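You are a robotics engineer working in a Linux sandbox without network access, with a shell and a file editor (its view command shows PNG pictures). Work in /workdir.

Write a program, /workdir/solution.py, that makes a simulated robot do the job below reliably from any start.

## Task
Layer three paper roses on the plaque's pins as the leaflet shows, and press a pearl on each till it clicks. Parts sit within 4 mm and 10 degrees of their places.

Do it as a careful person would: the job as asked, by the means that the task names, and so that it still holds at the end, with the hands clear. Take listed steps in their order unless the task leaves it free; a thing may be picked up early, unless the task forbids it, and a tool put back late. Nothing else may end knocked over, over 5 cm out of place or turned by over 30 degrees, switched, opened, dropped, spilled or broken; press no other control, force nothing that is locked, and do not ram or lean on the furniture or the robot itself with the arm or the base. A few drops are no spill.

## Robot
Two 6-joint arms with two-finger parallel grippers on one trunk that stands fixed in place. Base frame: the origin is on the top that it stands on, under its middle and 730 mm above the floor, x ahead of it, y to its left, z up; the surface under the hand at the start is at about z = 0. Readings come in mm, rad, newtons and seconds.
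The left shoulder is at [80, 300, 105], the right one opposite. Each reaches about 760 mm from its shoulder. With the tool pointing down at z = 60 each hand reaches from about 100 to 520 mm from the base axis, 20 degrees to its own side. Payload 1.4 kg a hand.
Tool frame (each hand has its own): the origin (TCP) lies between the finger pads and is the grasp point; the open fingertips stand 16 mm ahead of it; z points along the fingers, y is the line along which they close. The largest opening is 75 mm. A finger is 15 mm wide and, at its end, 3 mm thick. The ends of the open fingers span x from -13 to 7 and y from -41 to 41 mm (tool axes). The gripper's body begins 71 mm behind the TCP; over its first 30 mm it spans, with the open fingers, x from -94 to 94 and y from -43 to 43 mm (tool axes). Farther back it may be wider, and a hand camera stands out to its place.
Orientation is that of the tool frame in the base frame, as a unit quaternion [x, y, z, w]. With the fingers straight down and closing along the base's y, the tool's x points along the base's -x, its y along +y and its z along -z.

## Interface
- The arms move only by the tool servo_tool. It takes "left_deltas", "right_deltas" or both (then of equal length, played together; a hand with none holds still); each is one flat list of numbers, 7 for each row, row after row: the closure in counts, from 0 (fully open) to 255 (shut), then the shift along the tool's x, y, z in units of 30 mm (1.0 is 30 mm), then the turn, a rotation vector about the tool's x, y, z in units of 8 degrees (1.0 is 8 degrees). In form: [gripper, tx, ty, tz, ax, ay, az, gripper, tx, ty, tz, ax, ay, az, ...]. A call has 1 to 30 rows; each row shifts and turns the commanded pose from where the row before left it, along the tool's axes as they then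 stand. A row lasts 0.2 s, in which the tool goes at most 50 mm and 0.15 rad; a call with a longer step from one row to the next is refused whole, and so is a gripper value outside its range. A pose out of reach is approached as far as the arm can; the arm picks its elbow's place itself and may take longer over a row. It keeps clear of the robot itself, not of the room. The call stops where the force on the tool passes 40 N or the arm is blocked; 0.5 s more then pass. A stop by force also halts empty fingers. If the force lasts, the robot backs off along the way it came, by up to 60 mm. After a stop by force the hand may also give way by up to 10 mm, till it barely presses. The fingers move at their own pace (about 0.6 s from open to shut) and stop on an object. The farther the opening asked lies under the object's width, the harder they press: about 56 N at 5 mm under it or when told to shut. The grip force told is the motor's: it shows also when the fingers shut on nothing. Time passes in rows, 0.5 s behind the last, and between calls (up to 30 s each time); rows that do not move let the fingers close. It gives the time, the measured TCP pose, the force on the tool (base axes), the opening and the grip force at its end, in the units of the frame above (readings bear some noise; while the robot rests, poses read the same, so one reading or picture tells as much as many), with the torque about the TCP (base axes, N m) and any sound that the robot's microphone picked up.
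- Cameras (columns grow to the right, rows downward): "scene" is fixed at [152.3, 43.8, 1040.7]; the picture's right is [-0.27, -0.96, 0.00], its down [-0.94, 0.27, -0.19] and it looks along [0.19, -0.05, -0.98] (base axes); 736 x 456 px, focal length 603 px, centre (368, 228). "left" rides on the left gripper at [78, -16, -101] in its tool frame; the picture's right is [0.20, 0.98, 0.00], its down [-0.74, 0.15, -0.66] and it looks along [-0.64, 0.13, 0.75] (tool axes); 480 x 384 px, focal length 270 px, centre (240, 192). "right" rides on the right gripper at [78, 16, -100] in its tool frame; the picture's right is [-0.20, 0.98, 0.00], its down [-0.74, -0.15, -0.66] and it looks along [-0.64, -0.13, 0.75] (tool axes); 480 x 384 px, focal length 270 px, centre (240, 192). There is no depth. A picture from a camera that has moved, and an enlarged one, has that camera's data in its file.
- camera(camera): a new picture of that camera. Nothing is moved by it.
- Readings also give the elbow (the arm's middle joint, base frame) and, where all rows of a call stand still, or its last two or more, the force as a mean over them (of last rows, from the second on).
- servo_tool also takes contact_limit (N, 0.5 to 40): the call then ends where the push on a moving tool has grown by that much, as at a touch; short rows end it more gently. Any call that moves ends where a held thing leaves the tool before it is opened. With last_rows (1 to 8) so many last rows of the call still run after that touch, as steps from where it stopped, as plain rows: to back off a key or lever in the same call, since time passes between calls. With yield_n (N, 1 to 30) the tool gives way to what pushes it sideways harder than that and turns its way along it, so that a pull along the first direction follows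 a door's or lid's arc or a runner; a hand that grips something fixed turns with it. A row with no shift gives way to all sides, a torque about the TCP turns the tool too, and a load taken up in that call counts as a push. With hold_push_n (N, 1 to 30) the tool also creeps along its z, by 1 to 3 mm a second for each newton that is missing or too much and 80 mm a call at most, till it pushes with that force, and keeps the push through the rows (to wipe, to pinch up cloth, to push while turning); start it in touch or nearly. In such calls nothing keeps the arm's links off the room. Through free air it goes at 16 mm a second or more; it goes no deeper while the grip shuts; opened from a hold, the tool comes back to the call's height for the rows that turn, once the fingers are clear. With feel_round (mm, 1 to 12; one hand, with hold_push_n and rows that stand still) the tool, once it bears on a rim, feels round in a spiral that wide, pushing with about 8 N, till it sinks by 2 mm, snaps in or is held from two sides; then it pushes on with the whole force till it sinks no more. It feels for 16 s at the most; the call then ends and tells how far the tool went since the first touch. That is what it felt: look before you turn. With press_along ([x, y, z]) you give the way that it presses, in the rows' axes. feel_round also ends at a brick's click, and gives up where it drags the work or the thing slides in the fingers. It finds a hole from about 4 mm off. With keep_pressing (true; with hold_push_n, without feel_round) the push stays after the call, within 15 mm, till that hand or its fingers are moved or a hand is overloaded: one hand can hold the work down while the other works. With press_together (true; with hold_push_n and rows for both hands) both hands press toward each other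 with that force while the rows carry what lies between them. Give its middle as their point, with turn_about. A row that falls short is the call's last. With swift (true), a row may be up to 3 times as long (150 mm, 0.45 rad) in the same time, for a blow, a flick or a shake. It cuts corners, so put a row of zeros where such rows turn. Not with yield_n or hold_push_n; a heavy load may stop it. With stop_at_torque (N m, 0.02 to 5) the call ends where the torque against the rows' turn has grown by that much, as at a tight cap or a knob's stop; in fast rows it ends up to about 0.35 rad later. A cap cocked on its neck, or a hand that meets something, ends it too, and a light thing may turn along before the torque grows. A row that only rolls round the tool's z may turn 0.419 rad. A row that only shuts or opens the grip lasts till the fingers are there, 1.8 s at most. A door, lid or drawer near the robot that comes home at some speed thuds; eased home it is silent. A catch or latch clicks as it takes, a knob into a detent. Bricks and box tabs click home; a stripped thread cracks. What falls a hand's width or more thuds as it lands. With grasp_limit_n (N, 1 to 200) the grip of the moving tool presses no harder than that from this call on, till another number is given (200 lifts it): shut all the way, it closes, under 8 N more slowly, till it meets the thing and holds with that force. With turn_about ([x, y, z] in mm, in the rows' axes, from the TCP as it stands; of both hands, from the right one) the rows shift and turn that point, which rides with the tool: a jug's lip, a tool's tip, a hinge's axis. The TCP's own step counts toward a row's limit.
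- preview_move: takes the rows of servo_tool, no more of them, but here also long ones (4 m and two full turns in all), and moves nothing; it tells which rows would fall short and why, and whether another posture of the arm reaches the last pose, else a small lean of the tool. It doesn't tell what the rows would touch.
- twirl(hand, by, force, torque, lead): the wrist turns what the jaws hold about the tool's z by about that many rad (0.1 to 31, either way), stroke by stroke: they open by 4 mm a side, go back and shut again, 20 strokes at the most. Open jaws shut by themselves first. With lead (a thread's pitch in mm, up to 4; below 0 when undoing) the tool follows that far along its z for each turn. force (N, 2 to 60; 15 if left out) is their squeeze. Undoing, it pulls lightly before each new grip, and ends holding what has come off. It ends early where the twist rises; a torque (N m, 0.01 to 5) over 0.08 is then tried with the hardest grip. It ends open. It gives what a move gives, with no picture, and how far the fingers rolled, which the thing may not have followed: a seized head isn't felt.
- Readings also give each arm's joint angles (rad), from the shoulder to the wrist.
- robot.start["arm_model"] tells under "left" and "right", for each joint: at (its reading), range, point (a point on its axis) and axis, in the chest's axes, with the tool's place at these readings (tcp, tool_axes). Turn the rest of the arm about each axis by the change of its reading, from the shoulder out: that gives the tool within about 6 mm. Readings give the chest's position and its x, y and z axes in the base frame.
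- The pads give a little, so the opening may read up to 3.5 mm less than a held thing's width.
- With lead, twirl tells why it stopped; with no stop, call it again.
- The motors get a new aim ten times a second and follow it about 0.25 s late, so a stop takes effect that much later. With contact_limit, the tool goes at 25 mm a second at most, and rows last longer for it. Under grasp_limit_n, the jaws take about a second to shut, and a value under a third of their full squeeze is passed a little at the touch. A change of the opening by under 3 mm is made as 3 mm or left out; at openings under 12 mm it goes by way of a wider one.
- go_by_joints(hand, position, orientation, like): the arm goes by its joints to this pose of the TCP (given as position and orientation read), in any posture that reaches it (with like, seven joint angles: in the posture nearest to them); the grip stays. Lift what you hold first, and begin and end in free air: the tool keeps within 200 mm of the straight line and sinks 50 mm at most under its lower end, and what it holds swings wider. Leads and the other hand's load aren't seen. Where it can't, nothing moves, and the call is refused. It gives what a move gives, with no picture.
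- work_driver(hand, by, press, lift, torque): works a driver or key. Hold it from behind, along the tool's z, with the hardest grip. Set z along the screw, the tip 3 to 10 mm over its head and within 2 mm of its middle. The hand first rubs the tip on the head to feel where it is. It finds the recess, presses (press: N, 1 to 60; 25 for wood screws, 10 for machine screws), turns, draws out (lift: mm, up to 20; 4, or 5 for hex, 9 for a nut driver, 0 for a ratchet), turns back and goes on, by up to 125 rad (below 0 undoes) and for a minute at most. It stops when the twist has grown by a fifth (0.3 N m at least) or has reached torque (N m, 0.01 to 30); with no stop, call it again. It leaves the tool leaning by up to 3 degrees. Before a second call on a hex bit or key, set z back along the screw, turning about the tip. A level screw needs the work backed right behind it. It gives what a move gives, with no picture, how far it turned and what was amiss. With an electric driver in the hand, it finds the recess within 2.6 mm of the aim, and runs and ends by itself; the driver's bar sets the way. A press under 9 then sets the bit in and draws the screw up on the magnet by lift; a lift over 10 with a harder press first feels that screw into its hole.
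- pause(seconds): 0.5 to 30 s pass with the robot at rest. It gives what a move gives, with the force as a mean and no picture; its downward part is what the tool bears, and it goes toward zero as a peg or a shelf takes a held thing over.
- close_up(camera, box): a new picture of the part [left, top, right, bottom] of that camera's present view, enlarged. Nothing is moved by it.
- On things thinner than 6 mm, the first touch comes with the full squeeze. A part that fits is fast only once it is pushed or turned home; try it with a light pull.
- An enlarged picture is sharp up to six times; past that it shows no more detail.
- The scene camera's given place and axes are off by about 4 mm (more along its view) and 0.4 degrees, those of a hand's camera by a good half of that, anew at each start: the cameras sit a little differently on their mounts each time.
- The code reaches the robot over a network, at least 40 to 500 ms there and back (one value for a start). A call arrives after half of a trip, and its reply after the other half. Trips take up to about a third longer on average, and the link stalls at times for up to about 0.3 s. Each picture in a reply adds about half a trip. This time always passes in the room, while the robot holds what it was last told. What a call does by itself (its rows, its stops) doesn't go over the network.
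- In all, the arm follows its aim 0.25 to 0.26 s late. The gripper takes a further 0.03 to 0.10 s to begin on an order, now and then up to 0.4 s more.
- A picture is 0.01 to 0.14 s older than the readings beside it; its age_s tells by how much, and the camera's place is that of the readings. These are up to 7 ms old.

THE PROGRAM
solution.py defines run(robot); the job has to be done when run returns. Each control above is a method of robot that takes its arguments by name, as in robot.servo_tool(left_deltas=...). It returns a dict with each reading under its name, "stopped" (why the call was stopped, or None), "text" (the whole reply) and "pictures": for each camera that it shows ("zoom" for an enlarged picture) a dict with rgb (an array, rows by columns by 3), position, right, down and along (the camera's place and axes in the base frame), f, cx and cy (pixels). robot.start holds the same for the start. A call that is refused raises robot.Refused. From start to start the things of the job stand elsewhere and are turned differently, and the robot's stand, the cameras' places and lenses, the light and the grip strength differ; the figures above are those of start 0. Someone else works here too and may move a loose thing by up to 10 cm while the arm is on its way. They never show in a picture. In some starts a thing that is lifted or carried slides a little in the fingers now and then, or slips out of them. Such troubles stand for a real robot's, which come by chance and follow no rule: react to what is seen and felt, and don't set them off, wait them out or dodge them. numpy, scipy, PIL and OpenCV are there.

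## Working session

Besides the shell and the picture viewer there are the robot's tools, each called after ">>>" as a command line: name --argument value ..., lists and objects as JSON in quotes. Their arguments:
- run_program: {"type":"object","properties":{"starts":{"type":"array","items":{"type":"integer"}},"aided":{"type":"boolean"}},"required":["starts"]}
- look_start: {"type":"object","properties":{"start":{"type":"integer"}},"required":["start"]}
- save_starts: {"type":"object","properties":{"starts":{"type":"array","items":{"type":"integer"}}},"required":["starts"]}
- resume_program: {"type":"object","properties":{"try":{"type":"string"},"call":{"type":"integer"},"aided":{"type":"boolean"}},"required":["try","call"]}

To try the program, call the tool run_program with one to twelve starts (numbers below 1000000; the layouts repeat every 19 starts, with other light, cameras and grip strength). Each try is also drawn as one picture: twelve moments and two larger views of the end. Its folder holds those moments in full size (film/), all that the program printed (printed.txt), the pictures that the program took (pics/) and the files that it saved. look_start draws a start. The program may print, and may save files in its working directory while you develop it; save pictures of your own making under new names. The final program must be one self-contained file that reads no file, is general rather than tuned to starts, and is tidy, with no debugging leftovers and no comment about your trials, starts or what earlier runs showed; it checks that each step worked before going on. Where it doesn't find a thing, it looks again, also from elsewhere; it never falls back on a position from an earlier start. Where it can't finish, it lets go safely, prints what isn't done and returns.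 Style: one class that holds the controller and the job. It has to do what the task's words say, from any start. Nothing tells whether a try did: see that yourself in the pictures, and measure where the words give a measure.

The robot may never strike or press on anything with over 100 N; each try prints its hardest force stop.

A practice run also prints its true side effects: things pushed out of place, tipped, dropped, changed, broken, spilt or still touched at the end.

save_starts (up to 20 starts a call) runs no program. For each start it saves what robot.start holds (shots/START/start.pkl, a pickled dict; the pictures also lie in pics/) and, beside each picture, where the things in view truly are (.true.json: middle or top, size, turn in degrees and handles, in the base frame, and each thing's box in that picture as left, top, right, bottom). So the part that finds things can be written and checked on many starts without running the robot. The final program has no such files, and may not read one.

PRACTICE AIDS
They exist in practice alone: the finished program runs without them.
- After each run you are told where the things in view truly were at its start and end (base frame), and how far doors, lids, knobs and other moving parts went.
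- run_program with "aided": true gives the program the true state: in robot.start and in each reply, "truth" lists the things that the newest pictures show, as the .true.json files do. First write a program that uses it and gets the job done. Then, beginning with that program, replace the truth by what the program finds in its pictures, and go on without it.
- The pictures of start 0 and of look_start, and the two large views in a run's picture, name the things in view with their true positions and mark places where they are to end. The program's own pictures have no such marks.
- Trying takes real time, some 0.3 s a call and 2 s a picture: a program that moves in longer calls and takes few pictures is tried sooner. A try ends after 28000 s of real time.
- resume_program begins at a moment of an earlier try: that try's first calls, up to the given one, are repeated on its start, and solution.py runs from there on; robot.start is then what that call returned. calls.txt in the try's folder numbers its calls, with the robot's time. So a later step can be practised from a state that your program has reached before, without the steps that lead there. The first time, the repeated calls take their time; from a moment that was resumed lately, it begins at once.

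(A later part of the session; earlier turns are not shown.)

```bash
cd /workdir; cat src/d_parts.py src/e_plan.py
```

```text
    # ---------------------------------------------------------------- finding the parts

    def ground(self, places):
        """Height of the table, the mat or the plaque under these places."""
        on_plaque = (abs((places[..., :2] - self.plaque[:2]) @ self.plaque_frame()[:2, :2]) < PLAQUE_HALF).all(-1)
        return np.where(on_plaque, PLAQUE_TOP, MAT_TOP * (abs(places[..., :2] - self.mat) < MAT_HALF).all(-1))

    def in_workspace(self, place):
        behind_leaflet = place[0] > self.mat[0] + LEAFLET_FOOT and abs(place[1] - self.mat[1]) < LEAFLET_HALF + 100
        return box_distance(place[:2] - self.mat, MAT_HALF) < 160 and not behind_leaflet

    @staticmethod
    def paint(view, points):
        """Mask of what the hull of these points covers in a view."""
        mask = np.zeros(view.rgb.shape[:2], np.uint8)
        if carry(inverse(view.pose), points)[:, 2].min() > 20:
            cv2.fillConvexPoly(mask, cv2.convexHull((project(view, points) * 16).astype(np.int32)), 1, shift=4)
        return mask > 0

    def colours(self, view):
        """Masks of the parts' colours, judged against the mat's; yellow must be stronger against the wooden table."""
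        level = np.log((cv2.GaussianBlur(view.rgb.astype(np.float32), (0, 0), 0.8) + 4) / (view.mat_colour + 4))
        red, blue, light = level[..., 0] - level[..., 1], level[..., 2] - level[..., 1], level.mean(2)
        behind = on_level(view, np.dstack(np.indices(red.shape)[::-1]), MAT_TOP)[..., :2]
        over_mat = (abs(behind - self.mat) < MAT_HALF - 9).all(2)
        patches = ndimage.label(red > 0.18)[0]
        scarlet = np.bincount(patches.ravel(), ((red > 0.4) & (red - blue > 0.5)).ravel()) > 0.22 * np.bincount(patches.ravel())
        pink = (red > 0.18) & (blue > 0.17) & ~scarlet[patches]
        return dict(green=(red < -0.33) & (blue < -0.22), teal=(red < -0.48) & (blue >= -0.22), pink=pink,
                    yellow=(blue < np.where(over_mat, -0.26, np.minimum(-0.47 + 0.25 * light, -0.38))) & (red > -0.25),
                    white=(blue - red + 0.25 * light > 0.17) & (abs(red + 0.12) < 0.16) & (light > -0.1))

    def read_colours(self, view, scale):
        """Give a view a map for each colour: 1 where it shows it, -1 where it doesn't, 0 where it can't tell."""
        free, masks = view.free > 0, self.colours(view)
        for index, height in enumerate(self.heights):
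            foot = self.pin(index) * [1, 1, 0] + PLAQUE_TOP * UP
            free &= ~self.paint(view, np.vstack([foot + circle(4, 8), foot + circle(4, 8) + 33 * UP]))
            if height:
                free &= ~self.paint(view, np.vstack([foot + circle(31) + 7 * UP, foot + circle(15) + (8 + 7 * height) * UP]))
        band = carry(self.plaque_frame(), [(x, y, z) for x in (-66, -42) for y in (-118, 118) for z in (MAT_TOP, PLAQUE_TOP)])
        masks["teal"] &= ~self.paint(view, band)
        for colour in ("green",) + ROSES:
            filled = np.zeros(free.shape, np.uint8)
            patches = opened(masks[colour] & free, 0.7 * scale).astype(np.uint8)
            for contour in cv2.findContours(patches, cv2.RETR_EXTERNAL, cv2.CHAIN_APPROX_SIMPLE)[0]:
                cv2.fillPoly(filled, [cv2.convexHull(contour) if colour == "green" else contour], 1)
            masks[colour] = filled > 0
        masks["white"] = opened(masks["white"], 1.5 * scale)
        view.maps = {colour: ((2 * mask - 1) * free).astype(np.float32) for colour, mask in masks.items()}
        view.maps["yellow"] *= masks["yellow"] | (view.rgb[..., 0] < 248) | (view.rgb[..., 1] < 225)
        view.maps["pink"] *= masks["pink"] | (view.rgb[..., 0] < 248)
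        view.maps["white"] *= ~opened(masks["white"], 10 * scale)
        light = np.log(view.rgb.astype(np.float32) + 8).max(2)
        dip = cv2.morphologyEx(cv2.GaussianBlur(light, (0, 0), 0.4 * scale), cv2.MORPH_BLACKHAT, np.ones((int(8 * scale),) * 2))
        view.slopes = slopes(view, 0.25 * scale)
        view.maps["hole"] = cv2.GaussianBlur(np.minimum(dip / 0.4, 1) * free, (0, 0), 1.2 * scale)

    def resting(self, kind, centres, axes):
        """Middles, skins and normals of parts with these axes, let down onto the ground at these places."""
        points, normals = (each @ standing(axes).transpose(0, 2, 1) for each in self.skins[kind])
        points = points + centres[:, None] * [1, 1, 0]
        lift = (self.ground(points) - points[..., 2]).max(1)
        lift = np.where(axes[:, 2] < -0.9, np.maximum(lift, self.ground(centres) + MIDDLE), lift)
        return np.c_[centres[:, :2], lift], points + lift[:, None, None] * UP, normals

    def agreement(self, part, view, centres, points, normals):
        """Areas of these skins: where a view bears them out, where it doesn't, and all that faces it."""
        facing = np.maximum(np.einsum("hpi,hi->hp", normals, unit(view.pose[:3, 3] - centres)), 0)
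        pixels = project(view, points)
        seen = sample(view.maps[part.colour], pixels)
        if part.kind == "pearl":
            sleeve = self.skins["pearl"][0][:, 2] < SLEEVE - MIDDLE
            seen = np.where(sleeve, sample(view.maps["yellow"], pixels), seen)
        return (facing * np.maximum(seen, 0)).sum(1), (facing * np.maximum(-seen, 0)).sum(1), facing.sum(1)

    @staticmethod
    def pearl_edges(view, centres, axes):
        """The share of these pearls' outlines along which a view shows an edge."""
        across = circle(1, 36) @ standing(unit(centres.mean(0) - view.pose[:3, 3])).T
        along = axes @ across.T
        spokes = across - along[..., None] * axes[:, None]
        profile = np.array(PROFILES["pearl"]) - (0, MIDDLE)
        corner = profile[(np.dstack([np.linalg.norm(spokes, axis=2), along]) @ profile.T).argmax(2)]
        pixels = project(view, centres[:, None] + unit(spokes + 1e-9) * corner[..., :1] + axes[:, None] * corner[..., 1:])
        sides = (np.roll(pixels, -1, 1) - pixels)[:, :, None] + 1e-9
        pixels = pixels[:, :, None] + sides * np.array([[1 / 6], [3 / 6], [5 / 6]])
        strength = edge_strength(view.slopes, pixels, unit(sides)[..., ::-1] * (1, -1)) * sample(view.free, pixels)
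        length = np.linalg.norm(sides, axis=3)
        return ((strength / (strength + 0.012)) * length).sum((1, 2)) / (3 * length.sum((1, 2)))

    @staticmethod
    def hub_edges(kind, view, centres, axes):
        """The share of these layers' flat undersides round which a view shows an edge."""
        spokes = circle(1) @ standing(axes).transpose(0, 2, 1)
        rims = (centres - MIDDLE * axes)[:, None] + PROFILES[kind][0][0] * spokes
        strength = edge_strength(view.slopes, *outline(view, rims, np.cross(axes[:, None], spokes)))
        return (strength / (strength + 0.012)).mean(1)

    def fit_scores(self, part, centres, axes):
        """Middles of a part let down at these places with these axes, and how well each fits its sightings."""
        centres, points, normals = self.resting(part.kind, centres, axes)
        total, width = 0.0, WIDTHS[part.kind]
        for view in part.sightings:
            borne, belied, _ = self.agreement(part, view, centres, points, normals)
            if part.kind == "pearl":
                total = total + borne - 0.4 * belied + 150 * self.pearl_edges(view, centres, axes)
            else:
                facing = (unit(view.pose[:3, 3] - centres) * axes).sum(1)
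                hole = sample(view.maps["hole"], project(view, centres + axes * (HUB * (facing[:, None] > 0) - MIDDLE)))
                hub = self.hub_edges(part.kind, view, centres, axes) - 0.7
                total = total + borne - belied + 2 * width * hole * (abs(facing) > 0.5) + 12 * width * hub * (facing < -0.3)
        return centres, total

    def polish(self, part, centre, axis, keeps_tilt):
        """Score, middle and axis of the best fit near a guess."""
        for spread in (2.5, 1.6, 1.0, 0.6, 0.35, 0.2):
            steps = np.vstack([np.zeros(6), self.random.normal(size=(40, 6))]) * spread
            axes = unit(axis + 0.08 * steps[:, 3:])
            if keeps_tilt:
                axes = np.c_[unit(axes[:, :2] + 1e-9) * np.hypot(*axis[:2]), np.full(len(axes), axis[2])]
            centres, scores = self.fit_scores(part, centre + steps[:, :3], axes)
            centre, axis = centres[scores.argmax()], axes[scores.argmax()]
        return scores.max(), centre, axis

    def fit_part(self, part):
        """Set the part where, and as, it fits its sightings best: at rest, unless leaning on something fits clearly better."""
        eye, width = part.sightings[-1].pose[:3, 3], WIDTHS[part.kind]

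        def best_of(axes, count, keeps_tilt):
            centres = np.tile(part.centre, (len(axes), 1))
            for _ in range(2):
                heights = self.resting(part.kind, centres, axes)[0][:, 2:]
                centres = eye + (part.centre - eye) * (heights - eye[2]) / (part.centre[2] - eye[2])
            order = np.argsort(-self.fit_scores(part, centres, axes)[1])
            starts = [order[0]]
            for each in order[:40]:
                if (axes[starts] @ axes[each]).max() < 0.85 and len(starts) < count:
                    starts.append(each)
            return max((self.polish(part, centres[each], axes[each], keeps_tilt) for each in starts), key=lambda fit: fit[0])

        fits = []
        for tilt in np.radians(RESTS[part.kind]):
            axes = np.unique((circle(np.sin(tilt), 24) + np.cos(tilt) * UP).round(9), axis=0)
            score, centre, axis = best_of(axes, 3, True)
            fits.append((score - width * len(part.sightings) * (tilt > 0 and part.kind != "pearl"), centre, axis))
        _, part.centre, _ = max(fits, key=lambda fit: fit[0])
        score, centre, axis = best_of(np.vstack([part.axis, unit(self.random.normal(size=(200, 3)))]), 6, False)
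        on_mat = (self.ground(centre + circle(width / 2, 16)) == MAT_TOP).all()
        fits.append((score - max(0.6 * width, 14) * len(part.sightings) * (4 if on_mat else 1), centre, axis))
        part.fits = fits  # DEV
        part.score, part.centre, part.axis = max(fits, key=lambda fit: fit[0])

    def judge(self, part, view):
        """The shares of a part that a view can judge and that it bears out, and the part's mask there."""
        lying = self.resting(part.kind, part.centre[None], part.axis[None])
        borne, belied, whole = (each[0] for each in self.agreement(part, view, *lying))
        return (borne + belied) / whole, borne / (borne + belied + 1e-6), self.paint(view, lying[1][0])

    def blobs(self, view, colour):
        """Patches of a colour that no known part explains: their middles near the ground, breadths, lengths and masks."""
        unexplained = view.maps[colour] > 0
        for part in self.parts:
            mask = self.judge(part, view)[2]
            is_alike = colour == part.colour or (colour, part.kind) == ("yellow", "pearl")
            if mask.any():
                unexplained &= ~widened(mask, 4 + 0.12 * np.sqrt(mask.sum()) if is_alike else 2)
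        _, labels, stats, middles = cv2.connectedComponentsWithStats(unexplained.astype(np.uint8))
        for label in np.flatnonzero(stats[1:, 4] >= 12) + 1:
            centre = on_level(view, middles[label], MAT_TOP + MIDDLE)
            centre = on_level(view, middles[label], self.ground(centre) + MIDDLE)
            sight = centre - view.pose[:3, 3]
            if -sight[2] > 0.5 * np.linalg.norm(sight) and self.in_workspace(centre):
                spots = unit(rays(view, np.argwhere(labels == label)[:, ::-1])) * np.linalg.norm(sight)
                breadth, length = 4 * np.sqrt(np.linalg.eigvalsh(np.cov(spots.T))[1:])
                yield centre, breadth, length, labels == label

    def stands_out(self, view, patch):
        """Whether a white patch is neither glare nor a corner of the plaque."""
        corners = [(*(PLAQUE_HALF * (x, y)), z) for x in (-1, 1) for y in (-1, 1) for z in (MAT_TOP, PLAQUE_TOP)]
        on_plaque = self.paint(view, carry(self.plaque_frame(), corners))[patch].mean() > 0.5
        return not on_plaque and np.median(view.rgb[patch]) > 1.55 * np.median(view.rgb[widened(patch, 6) & ~widened(patch, 3)])

    def forget(self, part):
        self.parts = [each for each in self.parts if each is not part]
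        self.last_seen[part.kind, part.colour] = part.centre

    def observe(self, hand, view, but=None):
        """Bring the list of loose parts up to date with the view that the hand has."""
        self.read_colours(view, 1.3)
        for part in self.parts:
            judged, borne, _ = self.judge(part, view)
            in_plain_view = judged > 0.7 and unit(view.pose[:3, 3] - part.centre)[2] > 0.65
            if part is not but and in_plain_view and borne < (0.12 if part.kind == "pearl" else 0.3):
                self.forget(part)
        for colour, possible in KINDS_OF_COLOUR.items():
            for centre, breadth, length, patch in self.blobs(view, colour):
                kinds = [kind for kind in possible if 0.55 < length / WIDTHS[kind] < 1.5 and breadth > 0.25 * WIDTHS[kind]]
                whole = (view.free[widened(patch, 2)] > 0).mean() > 0.97
                if kinds and whole and (colour != "white" or self.stands_out(view, patch)):
                    self.name_blob(self.enlarge(hand, view, centre, 0.6 * length + 18), kinds, colour, centre)

    def read_close(self, close, but=None):
        """Read the colours of an enlarged view, leaving out the other known parts that it shows."""
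        self.read_colours(close, close.scale)
        for part in self.parts:
            _, borne, mask = self.judge(part, close)
            if part is not but and borne > 0.85:
                close.maps[part.colour] *= ~mask

    def name_blob(self, close, kinds, colour, centre):
        """List the part that an enlarged patch of colour is, if any, in place of an older sighting of it."""
        self.read_close(close)
        found = []
        for kind in kinds:
            part = Record(kind=kind, colour="white" if kind == "pearl" else colour, centre=centre, axis=UP, sightings=[close])
            self.fit_part(part)
            if self.is_borne_out(part, close):
                found.append(part)
        if found:
            part = max(found, key=lambda part: part.score)
            self.parts = [part] + [each for each in self.parts if (each.kind, each.colour) != (part.kind, part.colour)
                                   or np.linalg.norm(each.centre - part.centre) > 0.6 * WIDTHS[part.kind]]

    def is_borne_out(self, part, close):
        """Whether an enlarged view shows this part, with little of its colour round it."""
        judged, borne, mask = self.judge(part, close)
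        rim = widened(mask, 3.5 * close.scale) & ~widened(mask, 1.5 * close.scale)
        spill = (close.maps["yellow" if part.kind == "pearl" else part.colour][rim] > 0).sum() / max(rim.sum(), 1)
        if part.kind == "pearl":
            fits = borne > 0.15 and self.pearl_edges(close, part.centre[None], part.axis[None])[0] > 0.7
        else:
            fits = borne > 0.77
        part.quality = judged, borne, spill, part.kind == "pearl" and self.pearl_edges(close, part.centre[None], part.axis[None])[0]  # DEV
        return fits and judged > 0.4 and spill < 0.25 and self.in_workspace(part.centre)

    # ---------------------------------------------------------------- planning

    @staticmethod
    def foot(hand):
        return hand.points[0, :2] + hand.errors[18:20]

    def bearing(self, hand, places):
        outward = places[..., :2] - self.foot(hand)
        return np.arctan2(outward[..., 1], outward[..., 0])

    def distance(self, hand, places):
        return np.linalg.norm(places[..., :2] - self.foot(hand), axis=-1)

    def other(self, hand):
        return self.hands[SIDES[1 - SIDES.index(hand.side)]]

    def nearest_hand(self, place):
        return min(self.hands.values(), key=lambda hand: self.distance(hand, place))

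    @staticmethod
    def gripper_points(opening):
        """Points round the fingers, the gripper's body and the camera, in the tool frame."""
        finger = [(x, opening / 2 + y, z) for z, back, thick in ((16, -4, 3), (4, -16, 5), (-8, -27, 7), (-30, -47, 15))
                  for x in (7, (7 + back) / 2, back) for y in (0, thick)]
        body = [(x, y, -66) for x in np.linspace(-97, 97, 7) for y in (0, 23, 46)]
        rear = [(x, y, -104) for x in (-97, 108) for y in (0, 23, 46)]
        half = np.array(finger + body + rear)
        return np.vstack([half, half * [1, -1, 1]])

    def lowest(self, pose):
        """Height of the gripper's lowest point at a tool pose."""
        return carry(pose, self.gripper_points(0))[:, 2].min()

    def gaps(self, points, but):
        """How far points are from the things on the mat and round it, but for one part."""
        flat, height = points[..., :2], points[..., 2]
        on_plaque = (flat - self.plaque[:2]) @ self.plaque_frame()[:2, :2]
        blocks = [(box_distance(on_plaque, PLAQUE_HALF), PLAQUE_TOP - 4)]
        for index, count in enumerate(self.heights):
            apart = np.linalg.norm(on_plaque - PINS[index], axis=-1)
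            blocks += [(apart - 7, PIN_TOP + 10 * (count == len(STEPS)))] + [(apart - 29, PLAQUE_TOP + 9 + 5.5 * count)] * (count > 0)
        for part in self.parts:
            if part is not but:
                radius = WIDTHS[part.kind] / 2 + 3 * (part.kind == "pearl")
                blocks.append((np.linalg.norm(flat - part.centre[:2], axis=-1) - radius,
                               part.centre[2] + 8 + 0.7 * radius * np.hypot(*part.axis[:2])))
        leaflet = np.maximum(self.mat[0] + LEAFLET_FOOT + LEAFLET_SLOPE * height - flat[..., 0],
                             abs(flat[..., 1] - self.mat[1]) - LEAFLET_HALF)
        return np.min([leaflet] + [np.maximum(outside, height - top) for outside, top in blocks], 0)

    def crowding(self, poses, part):
        """A cost for each tool pose that grows as the open gripper comes near other things."""
        points = self.gripper_points(WIDTHS[part.kind] + SPARE_OPENING) @ poses[:, :3, :3].transpose(0, 2, 1) + poses[:, None, :3, 3]
        over_mat = np.maximum(box_distance(points[..., :2] - self.mat, MAT_HALF), points[..., 2] + 4 - MAT_TOP)
        gaps = np.min([self.gaps(points, part), over_mat, points[..., 2] + 4], 0)
        beside_mat = np.minimum(self.mat[1] - MAT_HALF[1] - 20 - points[..., 1], CLUTTER_HEIGHT) - points[..., 2]
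        return np.maximum(5.5 - gaps.min(1), 0) ** 2 + np.clip(beside_mat.max(1), 0, 30) / 3

    def grasp(self, part, heading, lean, depth=1.0):
        """Tool pose that holds a part at its widest, with the fingertips as deep as its support allows."""
        rotation, widest = attitude(heading, lean), part.centre + 4 * part.axis
        reserve = 7.0 if part.kind != "pearl" else 3.5 if part.axis[2] > 0.8 else 5.5
        pose = pose_with(rotation, widest, (0.5 + 5 * np.sin(lean), 0, TIP - reserve * depth))
        support = (part.centre + self.skins[part.kind][0] @ standing(part.axis).T)[:, 2].min()
        lowest = carry(pose, [(7, 0, TIP), (-4, 0, TIP)])[:, 2].min()
        return pose @ frame(None, (0, 0, -max(support + 1.5 - lowest, 0) / np.cos(lean)))

    def over_pin(self, hand, index, lean, base, gap):
        """Tool pose that holds a part's base, a point of the tool, this far over a pin's tip."""
        return pose_with(attitude(self.bearing(hand, self.pin(index)), lean), self.pin(index) + gap * UP, base)

    @staticmethod
    def aversion(hand, poses):
        """A cost for each tool pose that is like one at which a step of this hand has failed."""
        cost = np.zeros(len(poses))
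        for miss in hand.misses:
            apart = np.linalg.norm(poses[:, :2, 3] - miss[:2, 3], axis=1)
            cost += 10 * np.exp(((poses[:, :3, :3] * miss[:3, :3]).sum((1, 2)) - 3) / 0.15 - (apart / 40) ** 2)
        return cost

    def options(self, part, attempt):
        """Ways to take a part, each with its cost: hand, pose, lean, and the lean to set it down with, if it must be."""
        ways = [(heading, lean, depth) for heading in np.radians(np.arange(0, 360, 10)) for lean in LEANS for depth in (1.0, 0.55)]
        poses = np.array([self.grasp(part, *way) for way in ways])
        ready = part.axis[2] == 1 and self.is_on_level(part)
        ends = FLIP_LEANS if self.lies_on_face(part) else LEANS
        costs = self.crowding(poses, part) + 2 * max(attempt - 3, 0) * self.random.random(len(poses)) ** 0.3
        for hand in self.hands.values():
            for (heading, lean, depth), pose, cost in zip(ways, poses, costs + self.aversion(hand, poses)):
                tilt = np.arctan2(part.axis[:2] @ (np.cos(heading), np.sin(heading)), part.axis[2])
                skew = np.arcsin(abs(pose[:3, 1] @ part.axis))
                twist = wrapped(heading - self.bearing(hand, part.centre))
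                cost += 3 * (depth < 1) + 2 * abs(lean) + 0.7 * twist ** 2 + self.distance(hand, part.centre) / 400
                if ready and 0 <= lean <= np.radians(HOLE_IN_VIEW[part.kind]):
                    yield cost + 3 * lean, hand, pose, lean, None
                cost += 7 + 2 * attempt * ready
                for end in ends[np.argsort(abs(ends - lean - tilt))[:3]]:
                    left = np.hypot(lean + tilt - end, skew)
                    if part.kind != "pearl" or left < np.radians(29):
                        yield cost + 2 * abs(end) + (left / 0.17) ** 2 + (skew / 0.14) ** 2, hand, pose, lean, end
                if part.kind == "pearl" and part.axis[2] < 0.8:
                    yield cost + 18 + (min(skew, np.pi / 2 - skew) / 0.25) ** 2, hand, pose, lean, lean

    def plan(self, part, index, attempt):
        """The best grasp of a part, to take it to a pin or else to set it down upright and within better reach."""
        best, least, strains = None, np.inf, {}
        for cost, hand, pose, lean, end in sorted(self.options(part, attempt), key=lambda option: option[0]):
            if cost >= least:
                break
            plan = Record(part=part, hand=hand, pose=pose, lean=lean, end=end, index=index)
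            picking, putting = (hand.side, pose.tobytes()), (hand.side, end, lean)
            if picking not in strains:
                strains[picking] = self.strain(hand, pose)
            if putting not in strains and strains[picking] < np.inf:
                if end is None:
                    strains[putting] = self.strain(hand, self.over_pin(hand, index, lean, (0, 0, TIP + 6), 4))
                else:
                    strains[putting] = self.plan_put(plan, end)[0]
            cost += strains[picking] * (1.0 if end is None else 0.4) + strains.get(putting, 0)
            if cost < least:
                best, least = plan, cost
        if best is None:
            raise RuntimeError("no hand can take it where it lies")
        return best

    def strain(self, hand, pose):
        """A cost of a tool pose: endless out of reach or too near the robot, and high where a straight elbow is unsteady."""
        camera, tips = carry(pose, [CAMERA, (0, 0, TIP)])
        room = np.hypot(self.distance(hand, camera), max(camera[2] - SHOULDER_HEIGHT, 0))
        twist = wrapped(np.arctan2(-pose[0, 1], pose[1, 1]) - self.bearing(hand, tips))
        if room < (130 if camera[2] < 80 else 112) or self.distance(hand, tips) < 100 + 65 * min(twist ** 2, 1):
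            return np.inf
        joints = self.reach(hand, pose, 0.065)
        bulk = carry(pose, [*self.gripper_points(0), WRIST])
        if joints is None or min(self.distance(self.other(hand), bulk).min(), np.hypot(*bulk[:, :2].T).min()) < 70:
            return np.inf
        return (max(1.05 - joints[2], 0) / 0.05) ** 2

    @staticmethod
    def lies_on_face(part):
        return part.axis[2] < -0.3 and part.kind != "pearl"

    def is_on_level(self, part):
        heights = self.ground(part.centre + circle(4, 8))
        return np.ptp(heights) == 0 and abs(part.centre[2] - MIDDLE - heights[0]) < 0.3

    def plan_put(self, plan, lean):
        """Cost and tool pose of setting the grasped part down at a free spot of the mat, handy for its pin."""
        hand, part = plan.hand, plan.part
        held = inverse(plan.pose) @ frame(standing(part.axis), part.centre)
        level = attitude(0, lean) @ held[:3, :3]
        height = MAT_TOP - (self.skins[part.kind][0] @ level[2]).min()
        spots = np.mgrid[-125:126:25, -340:341:25].reshape(2, -1).T + self.mat
        spots = np.c_[spots, np.full(len(spots), height)]
        room = np.minimum(self.gaps(spots * [1, 1, 0] + MAT_TOP * UP, part) - WIDTHS[part.kind] / 2, 45)
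        usable = (room > 10) & (self.distance(hand, spots) > 170) & (self.distance(hand, spots) < 480)
        spots, room = spots[usable], room[usable]
        server = self.nearest_hand(self.pin(plan.index))
        cost = ((45 - room) / 12) ** 2 + np.maximum(self.distance(server, spots) - 370, 0) / 15 + abs(self.distance(hand, spots) - 290) / 100
        cost += np.linalg.norm(spots - self.pin(plan.index), axis=1) / 150
        twists = np.radians([0, 40, -40, 80, -80])
        poses = np.array([pose_with(attitude(self.bearing(hand, spot) + twist, lean), spot, held[:3, 3])
                          for twist in twists for spot in spots]).reshape(-1, 4, 4)
        if not len(poses):
            return np.inf, None
        poses[:, 2, 3] += max(MAT_TOP + 1.5 - self.lowest(poses[0]), 0)
        cost = np.tile(cost, len(twists)) + np.repeat(twists ** 2, len(spots)) + self.crowding(poses, part) + self.aversion(hand, poses)
        if part.kind == "pearl" and level[2, 2] < 0.8:
            dome_outward = ((poses[:, :2, :3] @ held[:3, 2]) * unit(poses[:, :2, 3] - self.foot(server))).sum(1)
            cost += 8 * np.maximum(dome_outward + 0.2, 0)
        for each in np.argsort(cost):
            if cost[each] < 40 and self.strain(hand, poses[each]) < 16:
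                return cost[each], poses[each]
        return np.inf, None
```

```bash
cd /workdir; cat src/f_round.py src/g_hold.py
```

```text
    # ---------------------------------------------------------------- looking round

    def round_foot(self, hand, radius, outward, height, lean):
        """Tool pose at a distance from the arm's foot, so many degrees to its own side."""
        heading = np.radians(outward) * (1 if hand.side == "left" else -1)
        place = self.foot(hand) + radius * np.array([np.cos(heading), np.sin(heading)])
        return pose_with(attitude(heading, np.radians(lean)), np.r_[place, height])

    def park(self, hand):
        if not hand.parked:
            self.go(hand, self.round_foot(hand, *PARKING), rise=120 - self.lowest(self.tool(hand)))
            hand.parked = True

    def travel(self, hand, pose):
        """Take the tool up, over and down to a pose, with the other hand out of the way."""
        self.park(self.other(hand))
        hand.parked, hand.goal = False, pose
        here = self.tool(hand)
        way = difference(pose, here)
        if np.hypot(*way[:2]) < 10 and np.linalg.norm(way[3:]) < 0.2:
            self.go(hand, pose)
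        else:
            self.go(hand, pose, rise=CLEAR_HEIGHT - self.lowest(here), fall=CLEAR_HEIGHT - self.lowest(pose))

    def calibrate(self, hand):
        """Learn an arm's errors over the mat, and tie the arm to the mat's middle. Gives the views."""
        views = [self.view_of(self.robot.start["pictures"][hand.side])]
        self.fit_mount(hand, views)
        self.locate(hand, views[0])
        for place in FIRST_LOOKS:
            self.go(hand, self.round_foot(hand, *place))
            views.append(self.look(hand))
        self.park(hand)
        lines = np.round(np.vstack([view.on_grid for view in views]) / GRID).astype(int)
        if len(lines) < 200:
            raise RuntimeError("the mat is not in view")
        ahead = np.convolve(np.bincount(lines[:, 0].clip(0)), np.ones(int(2 * MAT_HALF[0] / GRID))).argmax()
        rows, counts = np.unique(lines[:, 1], return_counts=True)
        side = 1 if hand.side == "left" else -1
        last_lines = np.array([ahead, side * (side * rows[counts >= 8]).max()]) * GRID
        middle = last_lines - (MAT_HALF - GRID / 2) * (1, side)
        self.mat = middle if self.mat is None else self.mat
        hand.errors[18:20] += self.mat - middle
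        hand.knows_mat = True
        for view in views:
            view.pose[:2, 3] += self.mat - middle
        return views

    def look_at(self, place, height=110.0):
        """Look at a place of the table from above, with the nearer hand; from higher up beyond the mat's ends."""
        hand = self.nearest_hand(place)
        radius = np.clip(self.distance(hand, place) - 30, 140, 430)
        outward = np.degrees(self.bearing(hand, place)) * (1 if hand.side == "left" else -1)
        height += 25 * (abs(place[1] - self.mat[1]) > MAT_HALF[1] - 80)
        self.travel(hand, self.round_foot(hand, radius, np.clip(outward, -75, 75), height, -8 * (radius < 220)))
        if hand.opening < FULL_OPENING - 5:
            self.set_grip(hand, FULL_OPENING)
        return hand, self.look(hand)

    def search(self, is_found, near, offset, height):
        """Look the table over, from near a place outward, till something is found."""
        last = np.asarray(near[:2])
        places = [last, *(np.mgrid[-170:151:160, -400:401:160].reshape(2, -1).T + self.mat + offset)]
        while places and not is_found():
            hand = self.nearest_hand(last)
            cost = [np.linalg.norm(each - last) + np.linalg.norm(each - near[:2]) + 150 * (self.nearest_hand(each) is not hand)
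                    for each in places]
            last = places.pop(int(np.argmin(cost)))
            self.observe(*self.look_at(last, height))

    # ---------------------------------------------------------------- taking and setting down

    def settle(self, hand, point, goal, sideways, upward, tries=4):
        """Bring a point of the tool to a goal, going by the arm's readings."""
        for _ in range(tries):
            place = carry(self.tool(hand), point)
            miss = goal - place
            if np.hypot(*miss[:2]) < sideways and abs(miss[2]) < upward:
                break
            self.shift(hand, place, miss * [1, 1, abs(miss[2]) > 0.7 * upward])

    def inspect(self, hand, part):
        """Look closely at a part; False if it is gone or doesn't lie as was thought."""
        view = self.look(hand)
        self.observe(hand, view, part)
        centre, axis = part.centre, part.axis
        close = self.enlarge(hand, view, centre, WIDTHS[part.kind] / 2 + 16)
        self.read_close(close, part)
        part.sightings = [close] if part.kind == "pearl" else part.sightings[-2:] + [close]
        self.fit_part(part)
        if len(part.sightings) > 1 and min(self.judge(part, each)[1] for each in part.sightings) < 0.85:
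            part.sightings = [close]
            self.fit_part(part)
        if not self.is_borne_out(part, close):
            self.forget(part)
            self.observe(hand, view)
            return False
        sure = part.axis[2] == 1 or part.kind == "pearl" or len(part.sightings) > 1
        return sure and np.linalg.norm(part.centre - centre) < 6 and part.axis @ axis > 0.975

    def approach(self, plan):
        """Lower the open fingers round a part, down to its rim; False if a close look shows that it lies otherwise."""
        hand, part, before = plan.hand, plan.part, plan.part.centre
        self.travel(hand, lifted(plan.pose, 32))
        self.set_grip(hand, WIDTHS[part.kind] + SPARE_OPENING)
        if not self.inspect(hand, part):
            return False
        plan.pose = nudged(plan.pose, np.r_[part.centre - before, 0, 0, 0])
        self.go(hand, lifted(plan.pose, 1.5), 10)
        self.settle(hand, (0, 0, TIP), carry(plan.pose, (0, 0, TIP)), 1.3, 1.2)
        if self.lies_on_face(part):
            self.sink(hand, (-4, 0, TIP), self.ground(part.centre) - 3)
        return True

    def grip(self, plan):
        hand, kind = plan.hand, plan.part.kind
        self.forget(plan.part)
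        self.set_grip(hand, 0, 8, grasp_limit_n=SQUEEZE[kind])
        if not -4 < hand.opening - WIDTHS[kind] < (7 if kind == "pearl" else 2):
            self.let_go(hand, WIDTHS[kind] + SPARE_OPENING)
            raise RuntimeError("the fingers have missed it")
        plan.pose, plan.width, hand.load = self.tool(hand), hand.opening, plan

    def mark(self, plan, base):
        """Where a look shows the base of an upright part, near base and on its level."""
        close = self.enlarge(plan.hand, self.look(plan.hand), base + HUB * UP, 15)
        pixel, clarity = self.find_mark(close, plan.part.kind, base, UP)
        plan.clarity = clarity  # DEV
        if clarity < 1.3:
            raise RuntimeError("its middle can't be made out")
        return on_level(close, pixel, base[2])

    def centre_on(self, plan, base, wanted):
        """By eye, shift the open fingers till an upright part's base lies at a point of the tool. Gives the base."""
        base = self.mark(plan, base)
        for _ in range(3):
            point = carry(inverse(self.tool(plan.hand)), base)
            is_off = abs(point - wanted) > (1.8, 0.4, 1.8)
            if not is_off.any():
                break
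            self.settle(plan.hand, np.where(is_off, wanted, point), base, 0.3, 2.0)
            base = self.mark(plan, base)
        return base

    def grip_upright(self, plan):
        """Grip a part so evenly that it doesn't tip, and find its base and its axis in the tool's frame."""
        hand, part = plan.hand, plan.part
        before = part.centre - MIDDLE * UP
        wanted = carry(inverse(plan.pose), before)
        wanted[1] = hand.middle
        for tolerance in (1.0, 1.2, 1.5, 2.0):
            before = self.centre_on(plan, before, wanted)
            self.grip(plan)
            after, tool = self.mark(plan, before), self.tool(hand)
            sight = self.camera(hand)[0][:3, 3] - after
            across = unit(tool[:3, 1] * (1, 1, 0))
            rise, push = np.linalg.solve(np.c_[-sight / sight[2], across][:2], (after - before)[:2])
            rise = np.clip(rise, 0, 0.3 + 0.8 * abs(push)) * (part.kind != "pearl")
            axis = unit(UP - across * np.sign(push) * rise / TIPPING_LEVER)
            plan.base = carry(inverse(tool), after + rise * sight / sight[2] + HUB * (UP - axis))
            plan.axis, wanted[1] = axis @ tool[:3, :3], carry(inverse(tool), before)[1] + 0.55 * push
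            self.held_info(plan, before, rise, push)  # DEV
            if rise < tolerance and abs(plan.base[1]) < 3.5:
                hand.middle += 0.5 * (plan.base[1] - hand.middle)
                return
            hand.load = None
            self.set_grip(hand, WIDTHS[part.kind] + 8, 8)
        raise RuntimeError("it doesn't sit straight in the fingers")

    def let_go(self, hand, opening):
        """Open the fingers and lift them clear."""
        hand.load = None
        self.set_grip(hand, opening, 2)
        self.pass_through(hand, [self.above(hand, hand.joints, 32)], 15)

    def put_down(self, plan):
        """Set the held part down on a free spot, and see how it lies there."""
        hand, part = plan.hand, plan.part
        held = inverse(plan.pose) @ frame(standing(part.axis), part.centre)
        pose = self.plan_put(plan, plan.lean if plan.end is None else plan.end)[1]
        if pose is None:
            raise RuntimeError("there is no room to set it down")
        self.travel(hand, lifted(pose, 20))
        self.look(hand)
        self.go(hand, lifted(pose, 1.5), 10)
        self.settle(hand, (0, 0, TIP), carry(pose, (0, 0, TIP)), 4.0, 1.0)
        self.last_seen[part.kind, part.colour] = (self.tool(hand) @ held)[:3, 3]
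        self.let_go(hand, WIDTHS[part.kind] + SPARE_OPENING)
        self.set_grip(hand, FULL_OPENING)
        self.observe(hand, self.look(hand))

    # ---------------------------------------------------------------- building the roses

    def slide(self, plan, view):
        """How far the held part has slid in the fingers."""
        close = self.enlarge(plan.hand, view, carry(self.tool(plan.hand), plan.base) + HUB * UP, 15)
        tool = self.tool(plan.hand)
        base = carry(tool, plan.base)
        pixel = self.find_mark(close, plan.part.kind, base, tool[:3, :3] @ plan.axis)[0]
        plan.slid = (pixel - project(close, base)) / close.scale  # DEV
        return np.linalg.norm(pixel - project(close, base)) / close.scale

    def look_at_plaque(self, hand):
        view = self.look(hand)
        self.sees_plaque = self.track_plaque(view)
        if not self.sees_plaque:
            raise RuntimeError("the plaque isn't where it was")
        return view

    def line_up(self, hand, point, index, offset, gap, tolerance):
        """By eye, bring a point of the tool a gap above an offset from a pin's tip, on the arc that the shoulder lowers it along."""
        for count in range(14):
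            self.look_at_plaque(hand)
            place = carry(self.tool(hand), point)
            miss, arc = self.pin(index) + offset - place, self.levers(hand, place)[:, 1]
            if np.linalg.norm(miss - arc / arc[2] * miss[2]) < tolerance * (1 + count / 12) and abs(miss[2] + gap) < 2.5:
                break
            self.shift(hand, place, miss + arc / arc[2] * gap, 2.2)

    def thread(self, plan):
        """Slide the held part onto its pin."""
        hand, index, is_pearl = plan.hand, plan.index, plan.part.kind == "pearl"
        wanted, enough = 5.0, 4.0 if is_pearl else 3.3
        rotation = attitude(self.bearing(hand, self.pin(index)), plan.lean)
        rotation = standing(rotation @ plan.axis).T @ rotation

        def depth():
            return PIN_TOP - carry(self.tool(hand), plan.base)[2]

        for outward in (0.0, 1.0):
            self.travel(hand, pose_with(rotation, self.pin(index) + 8 * UP, plan.base))
            if self.slide(plan, self.look_at_plaque(hand)) > 0.7:
                raise RuntimeError("it has slid in the fingers")
            offset = np.r_[outward * unit(self.pin(index)[:2] - self.foot(hand)), -2.5]
            self.settle(hand, plan.base, self.pin(index) + offset + 7.5 * UP, 1.5, 2.5, 2)
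            self.line_up(hand, plan.base, index, offset, 7.0, 0.45)
            self.sink(hand, plan.base, PIN_TOP - wanted)
            if is_pearl and depth() < wanted:
                self.bear_down(hand, 22, lambda: depth() > wanted)
            if self.has_clicked or (self.slide(plan, self.look_at_plaque(hand)) < 1.2 and depth() > enough):
                return
        raise RuntimeError("it doesn't go on its pin")

    def is_on_pin(self, kind, index):
        """Whether a look at a pin shows a pearl on it, or its topmost hub as high as the next layer's should be."""
        pin = self.pin(index)
        hand = min(self.hands.values(), key=lambda hand: np.linalg.norm(self.tool(hand)[:3, 3] - pin))
        self.travel(hand, self.over_pin(hand, index, 0, (0, 0, TIP), 36))
        view = self.look_at_plaque(hand)
        pin, hub = self.pin(index), PLAQUE_TOP + self.heights[index] * PITCH + HUB
        close = self.enlarge(hand, view, np.r_[pin[:2], hub], 22)
        close.slopes = slopes(close, 1.3)
        if kind == "pearl":
            centres = pin + np.mgrid[-1:1.1:0.25, -1:1.1:0.25, -2:4.1:0.5].reshape(3, -1).T
            self.seat_info = self.pearl_edges(close, centres, UP + 0 * centres).max()  # DEV
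            return self.pearl_edges(close, centres, UP + 0 * centres).max() > 0.7
        toward = unit((close.pose[:3, 3] - pin) * (1, 1, 0))
        spokes = circle(1)[circle(1) @ toward > 0.2]
        rises, plays = np.mgrid[PLAQUE_TOP - PIN_TOP:0:0.25, -0.9:0.91:0.15].reshape(2, -1, 1, 1)
        arcs = pin + rises * UP + plays * np.cross(UP, toward) + HOLE * spokes
        score = np.sqrt(edge_strength(close.slopes, *outline(close, arcs, np.cross(UP, spokes)))).mean(1)
        self.seat_info = PIN_TOP + rises[score.argmax()].item() - hub, score.max() / np.median(score)  # DEV
        return abs(PIN_TOP + rises[score.argmax()].item() - hub) < 0.45 * PITCH and score.max() > 1.8 * np.median(score)

    def press(self, index):
        """Press the pearl on a pin with the shut fingertips till it clicks."""
        hand, tips, top = self.nearest_hand(self.pin(index)), np.array([1.5, 0, TIP]), PEARL - 6.5

        def is_through():
            miss = carry(self.tool(hand), tips) - self.pin(index)
            return self.has_clicked or miss[2] < top - 6.5 or np.hypot(*miss[:2]) > 4.5

        self.set_grip(hand, 0, 4)
        for most in (38, 46, 54):
            self.travel(hand, self.over_pin(hand, index, 0, tips, top + 7))
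            self.line_up(hand, tips, index, top * UP, 4.0, 0.8)
            self.settle(hand, tips, self.pin(index) + (top - 0.5) * UP, 1.5, 1.0, 2)
            self.bear_down(hand, most, is_through)
            if self.has_clicked:
                return
        raise RuntimeError("the pearl doesn't click")
```

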